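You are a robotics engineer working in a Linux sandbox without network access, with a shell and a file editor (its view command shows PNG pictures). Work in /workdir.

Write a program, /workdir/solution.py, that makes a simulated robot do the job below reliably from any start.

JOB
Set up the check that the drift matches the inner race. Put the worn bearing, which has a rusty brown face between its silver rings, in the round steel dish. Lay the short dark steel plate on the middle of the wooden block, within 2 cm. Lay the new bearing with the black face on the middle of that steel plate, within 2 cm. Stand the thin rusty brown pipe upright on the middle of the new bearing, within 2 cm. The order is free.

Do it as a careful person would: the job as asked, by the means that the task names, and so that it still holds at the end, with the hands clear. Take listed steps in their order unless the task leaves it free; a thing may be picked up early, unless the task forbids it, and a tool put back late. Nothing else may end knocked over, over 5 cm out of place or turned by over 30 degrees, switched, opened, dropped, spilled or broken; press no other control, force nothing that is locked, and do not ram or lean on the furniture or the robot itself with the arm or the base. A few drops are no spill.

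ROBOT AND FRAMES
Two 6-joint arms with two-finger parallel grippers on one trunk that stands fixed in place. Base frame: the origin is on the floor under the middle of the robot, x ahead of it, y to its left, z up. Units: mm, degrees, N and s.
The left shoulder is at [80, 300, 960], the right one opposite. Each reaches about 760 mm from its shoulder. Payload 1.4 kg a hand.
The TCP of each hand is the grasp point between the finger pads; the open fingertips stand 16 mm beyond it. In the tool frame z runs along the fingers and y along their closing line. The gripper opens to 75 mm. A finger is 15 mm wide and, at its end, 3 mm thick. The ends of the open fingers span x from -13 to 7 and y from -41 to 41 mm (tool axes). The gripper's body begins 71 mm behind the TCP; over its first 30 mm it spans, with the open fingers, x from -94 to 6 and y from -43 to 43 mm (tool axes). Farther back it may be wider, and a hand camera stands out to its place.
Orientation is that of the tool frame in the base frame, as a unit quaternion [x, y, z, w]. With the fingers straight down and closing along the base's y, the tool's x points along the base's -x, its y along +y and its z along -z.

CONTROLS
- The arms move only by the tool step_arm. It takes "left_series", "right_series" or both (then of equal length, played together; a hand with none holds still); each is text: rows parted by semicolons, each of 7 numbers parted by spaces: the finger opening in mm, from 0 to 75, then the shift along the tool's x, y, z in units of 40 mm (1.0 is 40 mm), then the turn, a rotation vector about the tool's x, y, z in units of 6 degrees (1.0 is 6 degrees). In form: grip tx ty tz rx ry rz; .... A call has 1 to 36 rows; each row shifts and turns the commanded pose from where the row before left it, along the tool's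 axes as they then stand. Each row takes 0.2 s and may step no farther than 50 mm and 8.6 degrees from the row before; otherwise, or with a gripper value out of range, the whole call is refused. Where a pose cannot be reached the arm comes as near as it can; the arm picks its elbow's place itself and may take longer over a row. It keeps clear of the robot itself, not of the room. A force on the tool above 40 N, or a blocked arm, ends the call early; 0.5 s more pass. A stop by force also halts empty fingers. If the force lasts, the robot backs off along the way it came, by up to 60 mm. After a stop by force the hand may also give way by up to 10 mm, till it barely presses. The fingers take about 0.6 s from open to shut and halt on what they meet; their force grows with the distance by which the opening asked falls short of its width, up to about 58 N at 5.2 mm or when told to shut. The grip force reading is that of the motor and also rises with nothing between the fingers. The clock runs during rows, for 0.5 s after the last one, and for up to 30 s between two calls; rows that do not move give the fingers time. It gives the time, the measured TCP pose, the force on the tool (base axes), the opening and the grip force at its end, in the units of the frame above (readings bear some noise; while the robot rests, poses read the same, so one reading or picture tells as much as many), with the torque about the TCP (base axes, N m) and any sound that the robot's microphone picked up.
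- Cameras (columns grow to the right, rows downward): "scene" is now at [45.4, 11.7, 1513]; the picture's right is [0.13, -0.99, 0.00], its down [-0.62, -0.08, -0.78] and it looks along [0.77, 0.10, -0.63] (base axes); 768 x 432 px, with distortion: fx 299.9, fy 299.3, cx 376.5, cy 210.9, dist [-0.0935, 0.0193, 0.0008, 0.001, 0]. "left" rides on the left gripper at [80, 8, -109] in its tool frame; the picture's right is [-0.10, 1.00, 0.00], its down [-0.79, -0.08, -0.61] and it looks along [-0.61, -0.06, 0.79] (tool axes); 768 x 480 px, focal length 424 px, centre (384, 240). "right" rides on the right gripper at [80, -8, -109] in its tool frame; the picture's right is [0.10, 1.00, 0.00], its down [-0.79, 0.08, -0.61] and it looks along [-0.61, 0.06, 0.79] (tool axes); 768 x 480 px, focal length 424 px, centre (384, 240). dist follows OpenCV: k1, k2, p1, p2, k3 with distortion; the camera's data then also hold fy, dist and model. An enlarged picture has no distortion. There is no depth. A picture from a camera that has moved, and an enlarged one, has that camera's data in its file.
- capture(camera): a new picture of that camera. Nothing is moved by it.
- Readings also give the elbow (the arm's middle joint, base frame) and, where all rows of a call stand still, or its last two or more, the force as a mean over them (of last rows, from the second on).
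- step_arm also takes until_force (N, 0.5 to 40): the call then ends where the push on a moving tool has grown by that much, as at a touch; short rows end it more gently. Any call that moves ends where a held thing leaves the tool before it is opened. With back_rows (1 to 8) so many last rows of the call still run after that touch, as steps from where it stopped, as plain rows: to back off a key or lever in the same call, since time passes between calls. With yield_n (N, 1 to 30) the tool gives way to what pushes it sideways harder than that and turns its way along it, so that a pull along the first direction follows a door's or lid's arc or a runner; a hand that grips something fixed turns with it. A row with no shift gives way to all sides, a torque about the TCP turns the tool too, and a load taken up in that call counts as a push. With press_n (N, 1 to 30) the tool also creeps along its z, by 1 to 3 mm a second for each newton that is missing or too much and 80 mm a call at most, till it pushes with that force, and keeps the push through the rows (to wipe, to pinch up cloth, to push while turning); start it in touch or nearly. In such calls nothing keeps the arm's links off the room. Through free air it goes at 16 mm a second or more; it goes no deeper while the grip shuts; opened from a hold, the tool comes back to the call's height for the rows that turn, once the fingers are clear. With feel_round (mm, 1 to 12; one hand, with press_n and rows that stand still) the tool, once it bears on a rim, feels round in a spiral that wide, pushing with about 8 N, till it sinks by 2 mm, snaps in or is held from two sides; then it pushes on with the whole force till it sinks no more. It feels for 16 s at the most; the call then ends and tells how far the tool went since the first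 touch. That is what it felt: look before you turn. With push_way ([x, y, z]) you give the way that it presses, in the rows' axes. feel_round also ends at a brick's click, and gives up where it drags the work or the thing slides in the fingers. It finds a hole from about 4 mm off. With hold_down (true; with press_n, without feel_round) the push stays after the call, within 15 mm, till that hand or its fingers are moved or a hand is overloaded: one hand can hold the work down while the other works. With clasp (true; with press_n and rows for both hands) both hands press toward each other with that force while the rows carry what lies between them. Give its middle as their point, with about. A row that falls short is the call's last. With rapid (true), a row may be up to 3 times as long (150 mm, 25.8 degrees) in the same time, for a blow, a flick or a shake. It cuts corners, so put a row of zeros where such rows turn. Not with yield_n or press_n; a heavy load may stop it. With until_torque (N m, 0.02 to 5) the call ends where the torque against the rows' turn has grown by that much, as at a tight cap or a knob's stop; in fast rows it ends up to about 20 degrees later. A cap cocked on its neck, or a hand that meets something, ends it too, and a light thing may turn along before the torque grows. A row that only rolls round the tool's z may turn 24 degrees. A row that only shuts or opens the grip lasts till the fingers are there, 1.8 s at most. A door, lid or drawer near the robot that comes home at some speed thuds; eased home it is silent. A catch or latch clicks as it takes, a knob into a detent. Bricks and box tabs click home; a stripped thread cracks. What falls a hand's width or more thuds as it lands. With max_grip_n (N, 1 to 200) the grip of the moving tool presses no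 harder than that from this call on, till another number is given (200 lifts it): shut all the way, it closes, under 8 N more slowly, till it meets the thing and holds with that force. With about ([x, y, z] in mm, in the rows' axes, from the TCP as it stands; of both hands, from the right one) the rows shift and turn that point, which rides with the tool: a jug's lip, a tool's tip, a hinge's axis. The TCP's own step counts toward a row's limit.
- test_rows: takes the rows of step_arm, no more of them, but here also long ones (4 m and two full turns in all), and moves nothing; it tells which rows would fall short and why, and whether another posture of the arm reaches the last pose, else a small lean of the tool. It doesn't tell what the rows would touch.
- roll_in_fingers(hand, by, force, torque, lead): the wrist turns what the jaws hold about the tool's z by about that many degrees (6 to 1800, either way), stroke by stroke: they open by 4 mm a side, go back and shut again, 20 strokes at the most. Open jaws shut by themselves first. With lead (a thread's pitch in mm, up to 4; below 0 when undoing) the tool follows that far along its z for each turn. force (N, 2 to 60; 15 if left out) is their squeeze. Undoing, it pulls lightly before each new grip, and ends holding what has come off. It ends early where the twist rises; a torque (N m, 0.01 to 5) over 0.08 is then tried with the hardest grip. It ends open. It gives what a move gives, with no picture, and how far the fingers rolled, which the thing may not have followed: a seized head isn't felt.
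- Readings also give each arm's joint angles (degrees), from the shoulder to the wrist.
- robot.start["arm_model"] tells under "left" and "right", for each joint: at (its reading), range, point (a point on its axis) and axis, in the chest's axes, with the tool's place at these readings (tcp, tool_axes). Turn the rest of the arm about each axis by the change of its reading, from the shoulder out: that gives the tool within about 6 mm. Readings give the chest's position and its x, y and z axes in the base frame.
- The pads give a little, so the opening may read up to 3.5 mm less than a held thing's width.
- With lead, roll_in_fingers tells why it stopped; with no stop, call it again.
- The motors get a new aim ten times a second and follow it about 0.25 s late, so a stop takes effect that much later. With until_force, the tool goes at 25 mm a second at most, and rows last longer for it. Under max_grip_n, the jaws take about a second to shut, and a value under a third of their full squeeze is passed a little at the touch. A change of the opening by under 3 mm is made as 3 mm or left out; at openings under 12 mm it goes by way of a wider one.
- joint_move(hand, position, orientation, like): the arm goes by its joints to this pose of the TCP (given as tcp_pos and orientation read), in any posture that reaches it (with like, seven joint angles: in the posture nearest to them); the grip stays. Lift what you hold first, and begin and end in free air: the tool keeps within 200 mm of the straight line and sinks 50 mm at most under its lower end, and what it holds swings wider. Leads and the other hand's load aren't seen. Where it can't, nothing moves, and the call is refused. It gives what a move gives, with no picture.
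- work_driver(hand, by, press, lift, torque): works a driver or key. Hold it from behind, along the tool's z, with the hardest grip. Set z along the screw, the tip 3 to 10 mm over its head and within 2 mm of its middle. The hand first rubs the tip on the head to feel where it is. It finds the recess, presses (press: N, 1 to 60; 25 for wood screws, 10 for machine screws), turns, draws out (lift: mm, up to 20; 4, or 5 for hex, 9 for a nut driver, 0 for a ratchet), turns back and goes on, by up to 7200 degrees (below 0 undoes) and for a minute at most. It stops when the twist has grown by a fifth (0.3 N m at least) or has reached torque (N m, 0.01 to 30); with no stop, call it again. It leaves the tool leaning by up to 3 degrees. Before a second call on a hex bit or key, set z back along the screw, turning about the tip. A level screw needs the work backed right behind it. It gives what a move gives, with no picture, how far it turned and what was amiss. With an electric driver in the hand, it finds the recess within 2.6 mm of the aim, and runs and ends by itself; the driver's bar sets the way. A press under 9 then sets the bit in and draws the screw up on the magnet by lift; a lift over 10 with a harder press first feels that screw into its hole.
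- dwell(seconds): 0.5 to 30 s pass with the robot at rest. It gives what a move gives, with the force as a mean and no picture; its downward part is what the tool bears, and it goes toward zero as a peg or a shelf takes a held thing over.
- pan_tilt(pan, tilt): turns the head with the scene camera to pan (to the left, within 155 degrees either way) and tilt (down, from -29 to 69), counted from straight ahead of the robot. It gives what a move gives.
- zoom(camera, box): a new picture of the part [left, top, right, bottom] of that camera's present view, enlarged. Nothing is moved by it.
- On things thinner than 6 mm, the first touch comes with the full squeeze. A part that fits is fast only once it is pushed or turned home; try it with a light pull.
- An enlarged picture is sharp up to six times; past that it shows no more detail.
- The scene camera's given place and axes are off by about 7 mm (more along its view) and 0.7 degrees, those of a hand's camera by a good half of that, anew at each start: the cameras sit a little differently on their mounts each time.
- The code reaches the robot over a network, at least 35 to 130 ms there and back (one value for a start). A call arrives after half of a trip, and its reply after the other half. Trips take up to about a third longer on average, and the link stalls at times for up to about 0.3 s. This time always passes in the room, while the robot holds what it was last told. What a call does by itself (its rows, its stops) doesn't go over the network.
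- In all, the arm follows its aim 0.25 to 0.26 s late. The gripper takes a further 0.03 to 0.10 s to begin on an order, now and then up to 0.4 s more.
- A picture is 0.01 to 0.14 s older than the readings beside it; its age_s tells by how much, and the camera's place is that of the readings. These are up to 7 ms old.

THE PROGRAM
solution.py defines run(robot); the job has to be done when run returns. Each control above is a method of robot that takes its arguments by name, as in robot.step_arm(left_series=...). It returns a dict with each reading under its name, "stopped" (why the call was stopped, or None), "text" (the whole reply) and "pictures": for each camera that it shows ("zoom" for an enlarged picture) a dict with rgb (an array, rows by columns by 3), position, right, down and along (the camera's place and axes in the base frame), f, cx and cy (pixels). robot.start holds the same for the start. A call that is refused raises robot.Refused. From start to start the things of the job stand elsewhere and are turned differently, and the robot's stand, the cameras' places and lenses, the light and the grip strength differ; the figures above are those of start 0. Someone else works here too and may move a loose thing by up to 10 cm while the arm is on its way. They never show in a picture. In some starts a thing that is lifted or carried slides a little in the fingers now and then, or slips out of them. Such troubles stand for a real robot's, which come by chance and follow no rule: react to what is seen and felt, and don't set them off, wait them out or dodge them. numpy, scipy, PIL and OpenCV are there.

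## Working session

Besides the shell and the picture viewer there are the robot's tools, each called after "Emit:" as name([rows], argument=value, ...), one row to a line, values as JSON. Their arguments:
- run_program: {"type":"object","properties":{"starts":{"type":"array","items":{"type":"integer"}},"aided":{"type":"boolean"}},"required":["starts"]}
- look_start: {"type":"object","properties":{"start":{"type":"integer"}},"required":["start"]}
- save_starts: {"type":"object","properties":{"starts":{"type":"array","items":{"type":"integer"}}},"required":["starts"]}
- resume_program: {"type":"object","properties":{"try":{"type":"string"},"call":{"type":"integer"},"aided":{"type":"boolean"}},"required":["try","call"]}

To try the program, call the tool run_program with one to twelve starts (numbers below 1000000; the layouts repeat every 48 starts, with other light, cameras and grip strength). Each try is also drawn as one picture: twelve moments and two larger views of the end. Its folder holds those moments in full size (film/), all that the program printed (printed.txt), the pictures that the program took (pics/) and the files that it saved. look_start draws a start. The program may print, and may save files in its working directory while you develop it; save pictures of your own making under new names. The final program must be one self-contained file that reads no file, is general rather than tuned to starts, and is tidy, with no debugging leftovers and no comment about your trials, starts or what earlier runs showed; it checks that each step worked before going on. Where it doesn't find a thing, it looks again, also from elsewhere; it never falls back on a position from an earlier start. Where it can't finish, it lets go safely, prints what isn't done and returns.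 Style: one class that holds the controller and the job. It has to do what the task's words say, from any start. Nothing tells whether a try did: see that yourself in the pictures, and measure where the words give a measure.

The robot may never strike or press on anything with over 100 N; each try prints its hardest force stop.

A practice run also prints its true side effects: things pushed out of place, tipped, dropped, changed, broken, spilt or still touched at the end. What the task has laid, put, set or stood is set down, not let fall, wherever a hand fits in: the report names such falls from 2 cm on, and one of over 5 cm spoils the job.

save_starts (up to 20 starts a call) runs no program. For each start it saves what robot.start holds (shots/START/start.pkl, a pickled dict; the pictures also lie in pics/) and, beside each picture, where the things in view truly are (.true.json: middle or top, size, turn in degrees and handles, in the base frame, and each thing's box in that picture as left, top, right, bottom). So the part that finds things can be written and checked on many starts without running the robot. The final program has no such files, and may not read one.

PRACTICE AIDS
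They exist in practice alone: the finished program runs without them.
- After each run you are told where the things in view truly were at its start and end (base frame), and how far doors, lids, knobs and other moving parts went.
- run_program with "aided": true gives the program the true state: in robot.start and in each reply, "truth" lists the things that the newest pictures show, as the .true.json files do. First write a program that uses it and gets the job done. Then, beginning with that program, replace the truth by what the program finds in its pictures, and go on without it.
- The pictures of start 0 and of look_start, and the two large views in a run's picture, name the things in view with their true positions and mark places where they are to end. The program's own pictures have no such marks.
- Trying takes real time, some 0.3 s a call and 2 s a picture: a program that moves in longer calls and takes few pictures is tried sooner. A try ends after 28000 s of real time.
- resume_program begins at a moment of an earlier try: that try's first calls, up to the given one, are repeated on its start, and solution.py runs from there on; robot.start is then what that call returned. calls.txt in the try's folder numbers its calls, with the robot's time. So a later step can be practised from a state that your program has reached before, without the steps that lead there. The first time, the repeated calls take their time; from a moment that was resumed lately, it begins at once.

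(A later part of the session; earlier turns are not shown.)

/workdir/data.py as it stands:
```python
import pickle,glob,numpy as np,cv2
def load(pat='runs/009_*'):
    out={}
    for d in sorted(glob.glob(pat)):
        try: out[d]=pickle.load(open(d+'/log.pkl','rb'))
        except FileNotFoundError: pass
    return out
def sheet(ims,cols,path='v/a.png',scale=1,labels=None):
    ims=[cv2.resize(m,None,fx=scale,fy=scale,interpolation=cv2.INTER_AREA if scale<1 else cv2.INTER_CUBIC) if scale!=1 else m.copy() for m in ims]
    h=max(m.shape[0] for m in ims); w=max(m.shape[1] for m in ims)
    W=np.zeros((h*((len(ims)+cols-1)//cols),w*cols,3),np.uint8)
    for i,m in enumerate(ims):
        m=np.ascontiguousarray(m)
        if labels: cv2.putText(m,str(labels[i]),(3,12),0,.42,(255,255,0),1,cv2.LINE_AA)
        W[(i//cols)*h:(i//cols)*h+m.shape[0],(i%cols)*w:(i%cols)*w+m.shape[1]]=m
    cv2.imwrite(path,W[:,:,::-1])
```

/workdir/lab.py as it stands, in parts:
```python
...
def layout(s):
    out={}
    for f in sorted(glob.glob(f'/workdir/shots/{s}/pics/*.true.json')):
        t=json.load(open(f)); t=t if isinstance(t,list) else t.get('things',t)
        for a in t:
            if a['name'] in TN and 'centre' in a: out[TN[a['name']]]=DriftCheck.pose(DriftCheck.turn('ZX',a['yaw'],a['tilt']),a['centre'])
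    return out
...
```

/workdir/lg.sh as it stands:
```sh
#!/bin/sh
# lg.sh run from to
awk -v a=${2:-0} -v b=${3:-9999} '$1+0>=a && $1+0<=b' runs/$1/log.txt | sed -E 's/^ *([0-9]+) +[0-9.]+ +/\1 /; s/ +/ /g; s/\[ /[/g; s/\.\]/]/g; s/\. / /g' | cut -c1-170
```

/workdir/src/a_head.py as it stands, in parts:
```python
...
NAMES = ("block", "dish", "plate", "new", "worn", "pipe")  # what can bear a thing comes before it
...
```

```bash
cd /workdir && (timeout 550 python3 feas.py plate,new,worn,pipe $(seq 0 23) > v/f1.txt 2>&1 &) ; timeout 550 python3 feas.py plate,new,worn,pipe $(seq 24 47) > v/f2.txt 2>&1; sleep 5; cat v/f1.txt v/f2.txt | cut -c1-260
```

```text
0 pl:r3 L36 r25 e45 | ne:r4 L42 r16 e44 | wo:l4 L45 r26 e40 | pi:r20 L10 r58 e58 VIA(50,-250,-100) | pi:r7 L30 r28 e75 slope-31 hd20 q[21 33 84  4 91  1] 3s
1 pl:r3 L36 r19 e44 | ne:r6 L39 r13 e40 | wo:l3 L45 r24 e45 | pi:r20 L10 r58 e58 VIA(50,-250,-100) | pi:r7 L30 r28 e75 slope-31 hd20 q[21 33 84  4 91  1] 3s
2 pl:r7 L30 r19 e68 | ne:r3 L36 r21 e54 | wo:l1 L30 r48 e42 | pi:r21 L10 r66 e58 VIA(50,-250,-100) | pi:r7 L30 r28 e75 slope-31 hd30 q[24 29 89  2 85 -3] 3s
3 pl:r4 L36 r21 e74 | ne:r3 L39 r29 e49 | wo:l2 L39 r28 e46 | pi:r20 L10 r53 e58 VIA(50,-250,-100) | pi:r7 L30 r28 e75 slope-31 hd20 q[21 32 85  4 91  0] 3s
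4 pl:l20 L42 r8 e68 | ne:r3 L36 r24 e53 | wo:l4 L36 r13 e42 | pi:r21 L10 r66 e58 VIA(50,-250,-100) | pi:r7 L30 r28 e75 slope-31 hd30 q[24 29 89  2 85 -3] 3s
5 pl:r5 L39 r40 e60 | ne:r4 L45 r20 e40 | wo:l2 L42 r33 e41 | pi:r21 L10 r66 e60 VIA(50,-300,100) | pi:r7 L30 r28 e69 slope-31 hd20 q[26 37 78  7 95  3] 3s
6 pl:l4 L48 r18 e49 | ne:l3 L48 r18 e90 | wo:l3 L45 r26 e47 | pi:r26 L20 r62 e49 VIA(50,-200,-100) | pi:r12 L20 r37 e44 slope-21 hd30 q[32 59 46  6 92  1] 2s
7 pl:r4 L33 r18 e63 | ne:r6 L48 r15 e57 | wo:r23 L48 r10 e35 VIA(85,0,0) | wo:l2 L30 r21 e41 | pi:r21 L10 r45 e60 VIA(50,-300,-100) | pi:r7 L30 r28 e69 slope-31 hd20 q[14 28 91  2 85 -3] 4s
8 pl:r4 L36 r22 e58 | ne:r3 L39 r28 e55 | wo:l2 L36 r29 e41 | pi:r21 L10 r66 e60 VIA(50,-350,100) | pi:r7 L30 r28 e75 slope-31 hd20 q[21 33 84  4 91  1] 3s
9 pl:r4 L33 r30 e72 | ne:r3 L36 r17 e67 | wo:l3 L42 r33 e39 | pi:r21 L10 r31 e58 VIA(50,-250,-100) | pi:r7 L30 r28 e75 slope-31 hd20 q[17 30 88  3 88 -1] 3s
10 pl:r4 L33 r29 e68 | ne:r4 L36 r18 e49 | wo:l5 L48 r18 e38 | pi:r21 L10 r25 e58 VIA(50,-200,-80) | pi:r8 L31 r18 e65 slope-31 hd20 q[15 29 90  2 86 -2] 3s
11 pl:l12 L39 r10 e49 | ne:l3 L42 r33 e98 | wo:l1 L30 r36 e43 | pi:r21 L10 r66 e51 VIA(50,-150,-80) | pi:r8 L30 r28 e55 slope-31 hd30 q[32 46 61 13 91  1] 3s
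12 pl:r14 L39 r11 e64 | ne:l3 L48 r18 e99 | wo:l2 L39 r37 e44 | pi:r21 L10 r66 e58 VIA(50,-250,-100) | pi:r7 L30 r28 e75 slope-31 hd30 q[25 38 76  7 86 -3] 3s
13 pl:r4 L33 r22 e68 | ne:r3 L33 r37 e58 | wo:l4 L45 r16 e41 | pi:r21 L10 r50 e60 VIA(50,-300,-100) | pi:r7 L30 r28 e69 slope-31 hd20 q[14 29 91  2 85 -3] 3s
14 pl:r4 L36 r22 e71 | ne:r3 L36 r30 e46 | wo:l3 L45 r26 e43 | pi:r20 L10 r49 e58 VIA(50,-250,-100) | pi:r7 L30 r28 e75 slope-31 hd20 q[20 32 86  4 90  0] 3s
15 pl:r10 L39 r12 e56 | ne:r5 L45 r19 e44 | worn:NONE | pi:r22 L20 r62 e58 VIA(50,-250,-100) | pi:r7 L30 r28 e48 slope-31 hd20 q[19 37 78  6 89 -1] 2s
16 pl:l15 L42 r11 e79 | ne:l3 L45 r26 e94 | wo:l1 L33 r46 e43 | pi:r21 L10 r66 e57 VIA(50,-250,-100) | pi:r7 L30 r28 e75 slope-31 hd30 q[27 41 71  9 88 -1] 3s
17 pl:r6 L42 r15 e59 | ne:l3 L45 r26 e97 | wo:l2 L39 r18 e48 | pi:r20 L10 r66 e58 VIA(50,-250,-100) | pi:r7 L30 r28 e75 slope-31 hd30 q[28 41 70  9 88 -1] 3s
/workdir/feas.py:7: RuntimeWarning: invalid value encountered in arccos
  ln=np.degrees(np.arccos(-t[i,2,2])); r=J.room(a,t[i][None],J.opening_for(n),J.under(n))[0]
18 pl:r22 L18 r2 e83 | ne:r2 L21 r18 e60 | wo:l1 L24 r45 e41 | pi:r19 Lnan r55 e82 VIA(50,-250,-80) | pi:r7 L30 r28 e94 slope-31 hd30 q[ 24  14 111  -4  85  -3] 5s
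19 pl:r4 L36 r26 e67 | ne:r3 L39 r40 e53 | wo:l3 L42 r33 e37 | pi:r20 L10 r59 e58 VIA(50,-250,-100) | pi:r7 L30 r28 e75 slope-31 hd20 q[22 33 84  4 91  1] 3s
20 pl:r3 L36 r34 e43 | ne:r4 L42 r16 e48 | wo:l3 L45 r26 e42 | pi:r21 L10 r66 e60 VIA(50,-350,100) | pi:r7 L30 r28 e75 slope-31 hd20 q[22 33 84  4 92  1] 3s
21 pl:l16 L51 r11 e47 | ne:r13 L51 r11 e47 | wo:l10 L48 r18 e28 | pi:r22 L20 r62 e55 VIA(50,-250,-100) | pi:r8 L30 r28 e48 slope-31 hd30 q[25 54 48 19 85 -3] 2s
24 pl:l5 L48 r16 e67 | ne:l3 L45 r26 e98 | wo:l2 L36 r22 e45 | pi:r20 L10 r66 e58 VIA(50,-250,-100) | pi:r7 L30 r28 e75 slope-31 hd30 q[29 43 68 11 89  0] 3s
25 pl:r4 L36 r22 e65 | ne:r3 L36 r16 e52 | wo:l6 L48 r18 e36 | pi:r21 L10 r25 e51 VIA(50,-200,-80) | pi:r8 L31 r28 e65 slope-31 hd20 q[21 32 85  4 91  1] 3s
26 pl:r25 L51 r6 e77 | ne:r3 L36 r19 e61 | wo:l2 L42 r33 e40 | pi:r20 L10 r38 e57 VIA(50,-250,-100) | pi:r7 L30 r28 e75 slope-31 hd20 q[18 31 87  3 89 -1] 3s
27 pl:r9 L42 r13 e49 | ne:r3 L45 r26 e42 | wo:l15 L51 r11 e30 | pi:r22 L20 r46 e55 VIA(50,-250,-100) | pi:r8 L30 r28 e48 slope-31 hd20 q[17 42 69 10 87 -2] 2s
28 pl:r4 L30 r22 e68 | ne:r3 L33 r20 e61 | wo:l12 L51 r11 e39 | pi:r13 L40 r24 e101 slope-41 hd-50 q[  29   61   37   69  138 -107] 1s
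29 pl:r9 L48 r18 e51 | ne:r6 L48 r18 e43 | wo:l5 L48 r18 e41 | pi:r22 L20 r62 e58 VIA(50,-250,-100) | pi:r8 L30 r28 e48 slope-31 hd20 q[23 48 58 15 93  2] 2s
30 pl:r4 L27 r14 e76 | ne:r3 L33 r34 e48 | wo:l1 L27 r32 e42 | pi:r14 L40 r40 e126 slope-41 hd-40 q[  43   65   30   78  139 -100] 1s
31 pl:r4 L33 r27 e71 | ne:r3 L36 r20 e56 | wo:l6 L48 r18 e37 | pi:r21 L10 r27 e58 VIA(50,-250,-100) | pi:r7 L30 r28 e75 slope-31 hd20 q[16 30 89  2 87 -2] 3s
32 pl:r3 L33 r33 e64 | ne:r3 L36 r18 e58 | wo:l3 L45 r23 e40 | pi:r21 L10 r29 e58 VIA(50,-250,-100) | pi:r7 L30 r28 e75 slope-31 hd20 q[17 30 89  2 87 -2] 3s
33 pl:r4 L45 r20 e59 | ne:l3 L45 r26 e98 | wo:l2 L36 r31 e50 | pi:r20 L10 r66 e58 VIA(50,-250,-100) | pi:r7 L30 r28 e75 slope-31 hd30 q[28 41 70  9 88 -1] 3s
34 pl:l4 L45 r26 e67 | ne:l3 L45 r26 e90 | wo:l2 L42 r33 e48 | pi:r21 L10 r66 e58 VIA(50,-250,-100) | pi:r7 L30 r28 e75 slope-31 hd30 q[27 40 72  9 87 -2] 3s
35 pl:r21 L45 r8 e73 | ne:r3 L39 r27 e52 | wo:l2 L39 r31 e38 | pi:r21 L10 r27 e51 VIA(50,-200,-80) | pi:r8 L31 r28 e65 slope-31 hd20 q[22 33 84  4 92  1] 3s
36 pl:r4 L36 r29 e72 | ne:r3 L39 r20 e47 | wo:l3 L45 r26 e47 | pi:r20 L10 r52 e58 VIA(50,-250,-100) | pi:r7 L30 r28 e75 slope-31 hd20 q[21 32 85  4 91  0] 3s
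37 pl:r4 L39 r19 e67 | ne:r3 L39 r34 e54 | wo:l2 L36 r44 e46 | pi:r21 L10 r31 e51 VIA(50,-200,-80) | pi:r8 L31 r28 e65 slope-31 hd20 q[23 34 82  5 93  2] 3s
38 pl:r4 L36 r32 e62 | ne:r3 L36 r33 e43 | wo:l6 L48 r18 e37 | pi:r21 L10 r66 e60 VIA(50,-350,100) | pi:r7 L30 r28 e75 slope-31 hd20 q[19 31 87  3 89 -1] 3s
39 pl:r7 L42 r12 e54 | ne:r3 L45 r18 e70 | worn:NONE | pi:r22 L20 r47 e58 VIA(50,-300,-100) | pi:r8 L31 r28 e55 slope-31 hd10 q[14 39 74  8 93  2] 2s
40 pl:r4 L36 r25 e72 | ne:r3 L36 r25 e60 | wo:l2 L42 r22 e48 | pi:r20 L10 r53 e58 VIA(50,-250,-100) | pi:r7 L30 r28 e75 slope-31 hd20 q[21 32 85  4 91  0] 3s
41 pl:r8 L42 r19 e50 | ne:r3 L42 r30 e68 | wo:r38 L51 r3 e35 VIA(85,0,0) | wo:l2 L39 r40 e41 | pi:r22 L20 r39 e58 VIA(50,-300,-100) | pi:r8 L31 r28 e55 slope-31 hd10 q[12 38 76  7 92  1] 3s
42 pl:r4 L39 r19 e66 | ne:r3 L42 r27 e46 | wo:l2 L36 r18 e45 | pi:r22 L10 r48 e51 VIA(50,-150,-80) | pi:r8 L30 r28 e55 slope-31 hd20 q[26 36 79  6 95  3] 3s
43 pl:l4 L36 r31 e46 | ne:l3 L39 r23 e95 | wo:l2 L33 r19 e41 | pi:r22 L10 r66 e51 VIA(50,-200,-80) | pi:r8 L31 r28 e65 slope-31 hd30 q[35 53 49 19 94  3] 3s
44 pl:r7 L36 r11 e60 | ne:r3 L39 r33 e60 | wo:l2 L39 r40 e42 | pi:r21 L10 r66 e60 VIA(50,-350,100) | pi:r7 L30 r28 e75 slope-31 hd20 q[22 33 83  5 92  1] 3s
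45 pl:r8 L42 r14 e42 | ne:l3 L48 r18 e96 | wo:l2 L36 r42 e39 | pi:r21 L10 r66 e60 VIA(50,-300,100) | pi:r7 L30 r28 e69 slope-31 hd30 q[24 38 76  7 85 -3] 3s
46 pl:r5 L45 r26 e56 | ne:r3 L45 r26 e58 | worn:NONE | pi:r22 L20 r39 e55 VIA(50,-250,-100) | pi:r8 L30 r28 e48 slope-31 hd20 q[15 41 71 10 86 -2] 2s
47 pl:r6 L30 r13 e60 | ne:r3 L33 r21 e63 | wo:r3 L45 r17 e57 | pi:r13 L40 r27 e101 slope-41 hd-50 q[  29   63   33   71  138 -107] 1s
```

```bash
cd /workdir && python3 - <<'E'
from lab import *
for s in range(48):
    T=layout(s); e=T['pipe'][0,3]-47
    print(s,'e%.0f'%e,' '.join('%s(%.0f,%.0f)'%(n[:2],T[n][0,3]-e,T[n][1,3]) for n in NAMES if n in T))
E
cat runs/017_start0/calls.txt | head -20; ls runs/017_start0 | head -20
```

```text
0 e477 bl(143,-84) di(132,263) pl(37,19) ne(118,30) wo(179,27) pi(47,-226)
1 e477 bl(143,-84) di(109,183) pl(35,29) ne(103,13) wo(169,23) pi(47,-226)
2 e477 bl(112,-50) di(94,286) pl(30,-116) ne(53,67) wo(127,85) pi(47,-226)
3 e477 bl(143,-90) di(104,225) pl(17,-92) ne(95,45) wo(159,65) pi(47,-226)
4 e477 bl(112,-50) di(96,188) pl(32,-39) ne(53,69) wo(135,53) pi(47,-226)
5 e477 bl(143,-41) di(140,282) pl(57,-187) ne(106,95) wo(184,78) pi(47,-276)
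6 e527 bl(143,75) di(112,399) pl(17,-1) ne(95,215) wo(172,203) pi(47,-176)
7 e477 bl(143,-150) di(127,131) pl(39,-105) ne(121,-54) wo(192,-44) pi(47,-276)
8 e477 bl(143,-84) di(113,218) pl(59,-189) ne(81,49) wo(147,56) pi(47,-326)
9 e477 bl(143,-119) di(123,220) pl(19,-104) ne(82,-20) wo(154,3) pi(47,-226)
10 e477 bl(143,-136) di(106,217) pl(25,-86) ne(108,-33) wo(173,-16) pi(47,-226)
11 e477 bl(143,40) di(100,387) pl(52,-30) ne(77,153) wo(151,162) pi(47,-176)
12 e477 bl(143,-27) di(107,294) pl(57,-41) ne(88,110) wo(173,93) pi(47,-226)
13 e477 bl(143,-144) di(93,143) pl(35,-134) ne(76,-3) wo(160,-7) pi(47,-276)
14 e477 bl(143,-95) di(137,216) pl(25,-97) ne(89,38) wo(180,39) pi(47,-226)
15 e527 bl(117,-100) di(126,251) pl(24,-74) ne(82,3) wo(172,10) pi(47,-276)
16 e477 bl(143,-4) di(125,336) pl(42,128) ne(93,116) wo(156,127) pi(47,-226)
17 e477 bl(143,1) di(129,281) pl(50,-44) ne(93,139) wo(180,139) pi(47,-226)
18 e377 bl(143,-80) di(120,278) pl(65,-102) ne(82,29) wo(185,54) pi(47,-226)
19 e477 bl(143,-82) di(118,274) pl(30,-73) ne(81,56) wo(185,68) pi(47,-226)
20 e477 bl(143,-78) di(138,231) pl(28,44) ne(112,35) wo(189,55) pi(47,-326)
21 e527 bl(143,-6) di(124,295) pl(58,8) ne(76,94) wo(185,115) pi(47,-226)
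22 e527 bl(143,-76) di(111,287) pl(21,-94) ne(82,39) wo(160,32) pi(47,-226)
23 e477 bl(143,-75) di(141,258) pl(40,7) ne(98,59) wo(190,59) pi(47,-226)
24 e477 bl(143,14) di(118,352) pl(44,34) ne(83,123) wo(165,120) pi(47,-226)
25 e477 bl(143,-87) di(136,204) pl(23,-35) ne(91,18) wo(190,14) pi(47,-176)
26 e477 bl(143,-109) di(108,225) pl(64,-106) ne(85,-6) wo(155,8) pi(47,-226)
27 e527 bl(143,-109) di(138,184) pl(18,-55) ne(93,34) wo(165,29) pi(47,-226)
28 e477 bl(143,-176) di(119,124) pl(35,-169) ne(101,-67) wo(171,-43) pi(47,-276)
29 e527 bl(143,-47) di(123,324) pl(51,-184) ne(79,78) wo(161,76) pi(47,-276)
30 e377 bl(184,-50) di(156,232) pl(87,-67) ne(118,101) wo(209,78) pi(47,-226)
31 e477 bl(143,-128) di(119,207) pl(29,-147) ne(101,-16) wo(168,-28) pi(47,-226)
32 e477 bl(143,-124) di(138,164) pl(20,-42) ne(93,-4) wo(154,-21) pi(47,-226)
33 e477 bl(143,1) di(103,361) pl(34,30) ne(89,137) wo(157,116) pi(47,-226)
34 e477 bl(143,-9) di(142,310) pl(24,-14) ne(102,100) wo(185,108) pi(47,-226)
35 e477 bl(143,-79) di(126,265) pl(62,-82) ne(85,51) wo(155,35) pi(47,-176)
36 e477 bl(143,-91) di(105,207) pl(16,-61) ne(105,36) wo(167,22) pi(47,-226)
37 e477 bl(143,-70) di(120,260) pl(36,-79) ne(73,62) wo(151,82) pi(47,-176)
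38 e477 bl(143,-108) di(128,271) pl(51,-218) ne(98,30) wo(193,21) pi(47,-326)
39 e527 bl(143,-158) di(128,77) pl(19,-110) ne(88,-56) wo(190,-58) pi(47,-276)
40 e477 bl(143,-90) di(106,185) pl(19,-76) ne(74,20) wo(147,13) pi(47,-226)
41 e527 bl(143,-173) di(125,190) pl(45,-197) ne(80,-60) wo(175,-68) pi(47,-276)
42 e477 bl(143,-46) di(124,235) pl(32,-55) ne(84,90) wo(155,89) pi(47,-176)
43 e477 bl(143,77) di(104,341) pl(30,-31) ne(85,199) wo(167,216) pi(47,-176)
44 e477 bl(143,-75) di(112,256) pl(47,-92) ne(73,46) wo(158,52) pi(47,-326)
45 e477 bl(143,-32) di(132,338) pl(36,82) ne(94,95) wo(164,94) pi(47,-276)
46 e527 bl(143,-123) di(117,252) pl(20,-134) ne(79,13) wo(164,4) pi(47,-226)
47 e477 bl(143,-172) di(94,93) pl(47,-137) ne(93,-52) wo(161,-44) pi(47,-276)
1 1.7 s step_arm
2 4.7 s step_arm
3 6.4 s step_arm
4 9.4 s step_arm
5 10.6 s pan_tilt
6 10.8 s capture
7 10.9 s zoom
8 11.1 s zoom
9 15.1 s zoom
10 21.7 s step_arm
11 21.9 s capture
12 28.9 s step_arm
13 34.3 s step_arm
14 34.5 s capture
15 40.3 s step_arm
16 48.1 s step_arm
17 48.2 s capture
18 51.0 s step_arm
19 52.2 s step_arm
20 52.4 s capture
calls.txt
d009_survey0.jpg
d009_survey1.jpg
d011_loc_block.jpg
d014_loc_block.jpg
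d017_loc_plate.jpg
d020_loc_plate.jpg
d027_hold_plate.jpg
d029_hold_plate.jpg
d029_loc_block.jpg
d034_hold_plate.jpg
d034_loc_block.jpg
d046_survey0.jpg
d046_survey1.jpg
d048_loc_new.jpg
d051_loc_new.jpg
d058_hold_new.jpg
d060_hold_new.jpg
d060_loc_block.jpg
d064_hold_new.jpg
```

```bash
cd /workdir && grep -E "MOVE|located|PRINT" runs/017_start21/log.txt | sed -E 's/^ *([0-9]+) +[0-9.]+ +/\1 /; s/ +/ /g; s/\[ /[/g' | cut -c1-130; echo; grep -E "MOVE|located|PRINT" runs/017_start0/log.txt | sed -E 's/^ *([0-9]+) +[0-9.]+ +/\1 /; s/ +/ /g; s/\[ /[/g' | cut -c1-130
```

```text
11 located block 0.64 tw [-2.6 0.1 0.8] sh [-4. -1.3 2.5] q [27 36 55 60 90 0]
14 located block 0.60 tw [1.4 -2.2 0.6] sh [-5.3 -5.4 4.5] q [25 36 56 60 90 0]
15 MOVE worn left 12 onto dish [647.4 291.2 880. ]
17 located worn 0.59 tw [-3.8 0.6 0.1] sh [-4.8 -4.3 -1. ] q [17 47 59 22 93 5]
21 located worn 0.51 tw [-3.4 0.3 1.4] sh [-7.2 -5.2 -0.3] q [16 63 41 22 91 4]
32 located dish 0.50 tw [-2.2 0.5 1.2] sh [-5.7 -6.5 -1.2] q [-1 22 98 7 86 1]
47 MOVE plate left 17 onto block [670.7 -10.5 904. ]
49 located plate 0.62 tw [-1.9 2.5 0.4] sh [0. 0.1 -3.9] q [13 60 31 66 43 -57]
53 located plate 0.59 tw [-2.3 2.9 0.4] sh [1.7 -1.1 -4.5] q [18 58 45 45 43 -51]
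63 located block 0.71 tw [-2.5 0.8 1.4] sh [-3.6 -2.2 -0.4] q [28 41 60 28 93 6]
69 located block 0.65 tw [-2.8 0.6 1.6] sh [-5.4 -5.9 -5.3] q [27 55 53 15 93 5]
78 PRINT not done: ['new', 'pipe']

11 located block 0.65 tw [-2. -3.2 -0.6] sh [-1.3 -9.6 7. ] q [34 36 56 60 90 0]
14 located block 0.62 tw [-1.8 0.8 0.5] sh [-1. -11.1 -0.8] q [20 36 55 60 91 0]
15 MOVE plate right 4 onto block [625.6 -88.1 904. ]
17 located plate 0.66 tw [-1.8 -1. 1.1] sh [2.5 -14.6 -0.5] q [24 48 46 64 56 -60]
20 located plate 0.66 tw [-2.1 -0.5 1. ] sh [1.7 -15.6 -2.3] q [30 51 50 52 58 -55]
29 located block 0.63 tw [-1.9 1.2 0.5] sh [-2.6 -9.2 -2.9] q [20 36 64 41 84 -8]
34 located block 0.59 tw [-1.8 2.6 0.5] sh [0.9 -12.2 -6.3] q [21 52 45 41 86 -8]
46 MOVE new right 4 onto plate [625.9 -87.9 916. ]
48 located new 0.68 tw [-0.8 2.2 -0.3] sh [0.7 -8.8 -7.6] q [38 48 51 42 111 21]
51 located new 0.67 tw [-0.8 2.7 0. ] sh [-0.3 -6.7 -8.8] q [36 58 42 36 109 20]
60 located block 0.56 tw [-2.7 1.8 0.1] sh [-0.3 -10. -3.1] q [22 28 75 31 92 2]
64 located block 0.55 tw [-2.7 1.9 0.2] sh [1.4 -12.8 -5.4] q [23 44 59 31 95 2]
75 MOVE worn left 5 onto dish [608.1 264. 880. ]
77 located worn 0.68 tw [-1.5 -2.7 0.1] sh [-2.6 -4.1 10.7] q [24 47 58 31 91 2]
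83 located worn 0.57 tw [-1.8 -3. 0.3] sh [-5.4 -4. 9.2] q [24 64 36 32 92 3]
93 located dish 0.50 tw [-0.7 -4. 0.7] sh [-5.6 -0.1 9.7] q [4 18 102 13 91 3]
109 MOVE pipe right 20 onto None [529. -250. 873.]
111 located pipe 0.57 tw [-2.7 2.5 1.1] sh [0.7 -11.7 3.7] q [11 33 67 68 94 6]
115 located pipe 0.61 tw [-2.4 2.3 0.8] sh [-1.4 -9.4 1.7] q [11 43 62 59 94 4]
139 MOVE pipe right 7 onto new [628.4 -86.3 989.5]
141 located pipe 0.57 tw [1.9 1.9 1.4] sh [7.5 -13.2 8.5] q [1 46 56 70 63 100]
144 located pipe 0.65 tw [1.4 2.9 1.4] sh [7.2 -9.5 3.2] q [-3 41 76 53 62 97]
157 located block 0.61 tw [-2.6 1.8 -0. ] sh [1.3 -12.2 -6.1] q [22 8 118 -12 90 -1]
160 located new 0.63 tw [-1.6 0.1 0.4] sh [4.9 -9.9 -10.3] q [23 28 88 -2 94 1]
164 located new 0.45 tw [-2.3 1.1 -0.2] sh [-1.7 -10.5 -8.2] q [23 30 87 1 93 1]
168 located new 0.63 tw [-0.9 -0.2 0.3] sh [-0.6 -9.5 -9.2] q [23 30 85 2 95 1]
174 located new 0.52 tw [-2.6 1.7 -0.3] sh [2.4 -8.1 -8.8] q [22 31 87 -1 93 1]
182 PRINT not done: []
```

```bash
cd /workdir && ./lg.sh 017_start0 155 182 | grep -v survey; echo; grep -n "MOVE pipe" runs/017_start2/log.txt; tail -22 runs/017_start2/log.txt | sed -E 's/^ *([0-9]+) +[0-9.]+ +/\1 /; s/ +/ /g; s/\[ /[/g' | cut -c1-170
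```

```text
157 hold pipe 0.63 step [-0.6 0.3 0.6 0.5 -2 -0.1] at [-30.9 0.7 3.5] gap 23.6 TRUE [523 -118 1001] y26 t3.0
157 located block 0.61 tw [-2.6 1.8 -0 ] sh [1.3 -12.2 -6.1] q [22 8 118 -12 90 -1]
160 hold pipe 0.62 step [-0.1 0 0.2 -0.3 0.2 0.1] at [-30.9 0.7 3.7] gap 23.6 TRUE [617 -83 1011] y23 t3.0
160 located new 0.63 tw [-1.6 0.1 0.4] sh [4.9 -9.9 -10.3] q [23 28 88 -2 94 1]
162 hover err [-0.9 0.6 12.8] [0.9 -1.7 -0 ] F [-4.7, -1.6, -2.3] q [23 29 88 0 93 1]
163 touch asked 16 gone 13.7 above -0.9 thing [627.7 -85 988.6] z [0.2 -0.1] Fz -1.2
164 hold pipe 0.60 step [0.6 -0.3 -1 -0.5 -1.7 0 ] at [-30.3 0.4 2.8] gap 23.6 TRUE [615 -82 990] y24 t1.0
164 located new 0.45 tw [-2.3 1.1 -0.2] sh [-1.7 -10.5 -8.2] q [23 30 87 1 93 1]
164 stands foot [-8 0.9 0.8] tilt [-0.4 -0.5] q [23 30 87 1 93 1] TRUE [615 -82 990] y24 t1.0 TRUE [622 -82 916] y-170 t0.0
168 hold pipe 0.67 step [-0.9 0.1 2 -0.2 2.9 -0.2] at [-31.3 0.5 4.7] gap 23.6 TRUE [621 -83 1010] y22 t1.0
168 located new 0.63 tw [-0.9 -0.2 0.3] sh [-0.6 -9.5 -9.2] q [23 30 85 2 95 1]
171 hover err [0.4 -1.3 11.5] [0.5 -0.8 -0.3] F [1.7, 1.3, 0.3] q [22 30 86 0 93 1]
172 touch asked 14 gone 9.8 above 1.7 thing [630.1 -87.4 991.3] z [-0.3 -0.3] Fz -0.2
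173 touch asked 5 gone 2.0 above -0.3 thing [630.9 -87.1 989.3] z [-0.3 -0.3] Fz 0.9
174 hold pipe 0.60 step [-0.2 0 0.8 -0.2 1.3 -0.3] at [-31.5 0.5 5.5] gap 23.6 TRUE [622 -83 990] y23 t1.0
174 located new 0.52 tw [-2.6 1.7 -0.3] sh [2.4 -8.1 -8.8] q [22 31 87 -1 93 1]
174 stands foot [2.5 0.6 -0.5] tilt [2.8 0.7] q [22 31 87 -1 93 1] TRUE [622 -83 990] y23 t1.0 TRUE [622 -82 916] y-170 t0.0
175 released thing [637.5 -83.5 993.4] z [1.6 0.4 57.3] F [-3.3, -0.9, 0.1]
182 PRINT not done: []
182 end real 384

46:111 187.9 MOVE pipe right 21 onto None [ 537. -250.  873.]
57:140 236.9 MOVE pipe right 7 onto new [600.6 -47.4 989.5]
149 closing err [-0.4 0.1 -0.9] [0.1 0.1 -0. ] F [-8.2, 1.6, 0.9] q [-6 53 60 66 60 90]
153 hold pipe 0.57 step [-1.1 0.5 5.2 0.3 0.5 -0.3] at [-28.4 0.5 -1.2] gap 23.5 TRUE [551. -255. 908.] y174 t89.0
156 hold pipe 0.65 step [-1.3 -0.3 2.4 -0.1 0.9 0.2] at [-29.7 0.2 1.2] gap 23.5 TRUE [503. -101. 1017.] y-4 t2.0
156 located block 0.54 tw [0.4 -1.2 2.7] sh [-7.3 -5.8 2.7] q [23 8 112 1 86 -6]
162 hold pipe 0.60 step [0.6 0. -0.9 0.1 -2.3 -0.2] at [-29.1 0.2 0.3] gap 23.5 TRUE [595. -46. 1010.] y-2 t4.0
162 located new 0.63 tw [0.9 0.2 3.4] sh [-6.3 -6.2 1.7] q [24 30 85 3 84 -6]
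163 hover err [-1.2 -0.3 15.8] [1. -1.9 -0.4] F [-0.3, -0.1, -0.5] q [24 31 85 4 84 -6]
164 touch asked 19 gone 16.4 above -0.5 thing [598.6 -47.8 989. ] z [-0.1 -0.3] Fz -2.8
165 hold pipe 0.57 step [0. -0.3 3.8 0.1 3.7 0.5] at [-29. -0.1 4.1] gap 23.5 TRUE [593. -46. 990.] y-1 t1.0
165 located new 0.44 tw [0.2 0.1 3.4] sh [-4.1 -5.2 1.9] q [24 32 85 5 84 -6]
165 stands foot [-1. 1. -2.1] tilt [3.4 0.9] q [24 32 85 5 84 -6] TRUE [593. -46. 990.] y-1 t1.0 TRUE [596. -45. 916.] y85 t0.0
170 hold pipe 0.56 step [-0.3 0.2 -2.7 0.1 -1.5 0. ] at [-29.4 0.1 1.4] gap 23.5 TRUE [589. -48. 1016.] y-1 t6.0
170 located new 0.62 tw [1.8 0.4 3.6] sh [-4.2 -4.5 1.4] q [24 28 89 -1 84 -6]
172 hover err [-1.1 -1.2 12.7] [0.7 -1.6 0.2] F [-3.7, -1.5, -1.9] q [26 29 89 -1 93 -1]
173 touch asked 16 gone 13.1 above -0.3 thing [599.9 -48.8 989.3] z [-0.5 -0.1] Fz -1.9
174 hold pipe 0.57 step [0.2 0.1 1.5 0.1 0.8 -0.1] at [-29.2 0.1 2.9] gap 23.5 TRUE [591. -48. 990.] y-10 t3.0
174 located new 0.48 tw [0.6 -0.1 3.6] sh [-3.5 -4.1 1.2] q [26 31 89 -1 93 -1]
174 stands foot [0.3 -0. -1.1] tilt [0.1 -0.5] q [26 31 89 -1 93 -1] TRUE [591. -48. 990.] y-10 t3.0 TRUE [596. -45. 916.] y85 t0.0
175 released thing [604.3 -46.6 993.5] z [-1. -1. 57.3] F [-5.2, -3.0, -1.9]
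182 survey edge 487.0 block 0.62 [594 -52 879] dish 0.49 [577 282 881] plate 0.68 [601 -46 904] new 0.47 [600 -48 916] worn 0.50 [581 285 880] pipe 0.65 [597 -49 990]
182 PRINT not done: []
182 end real 364
```

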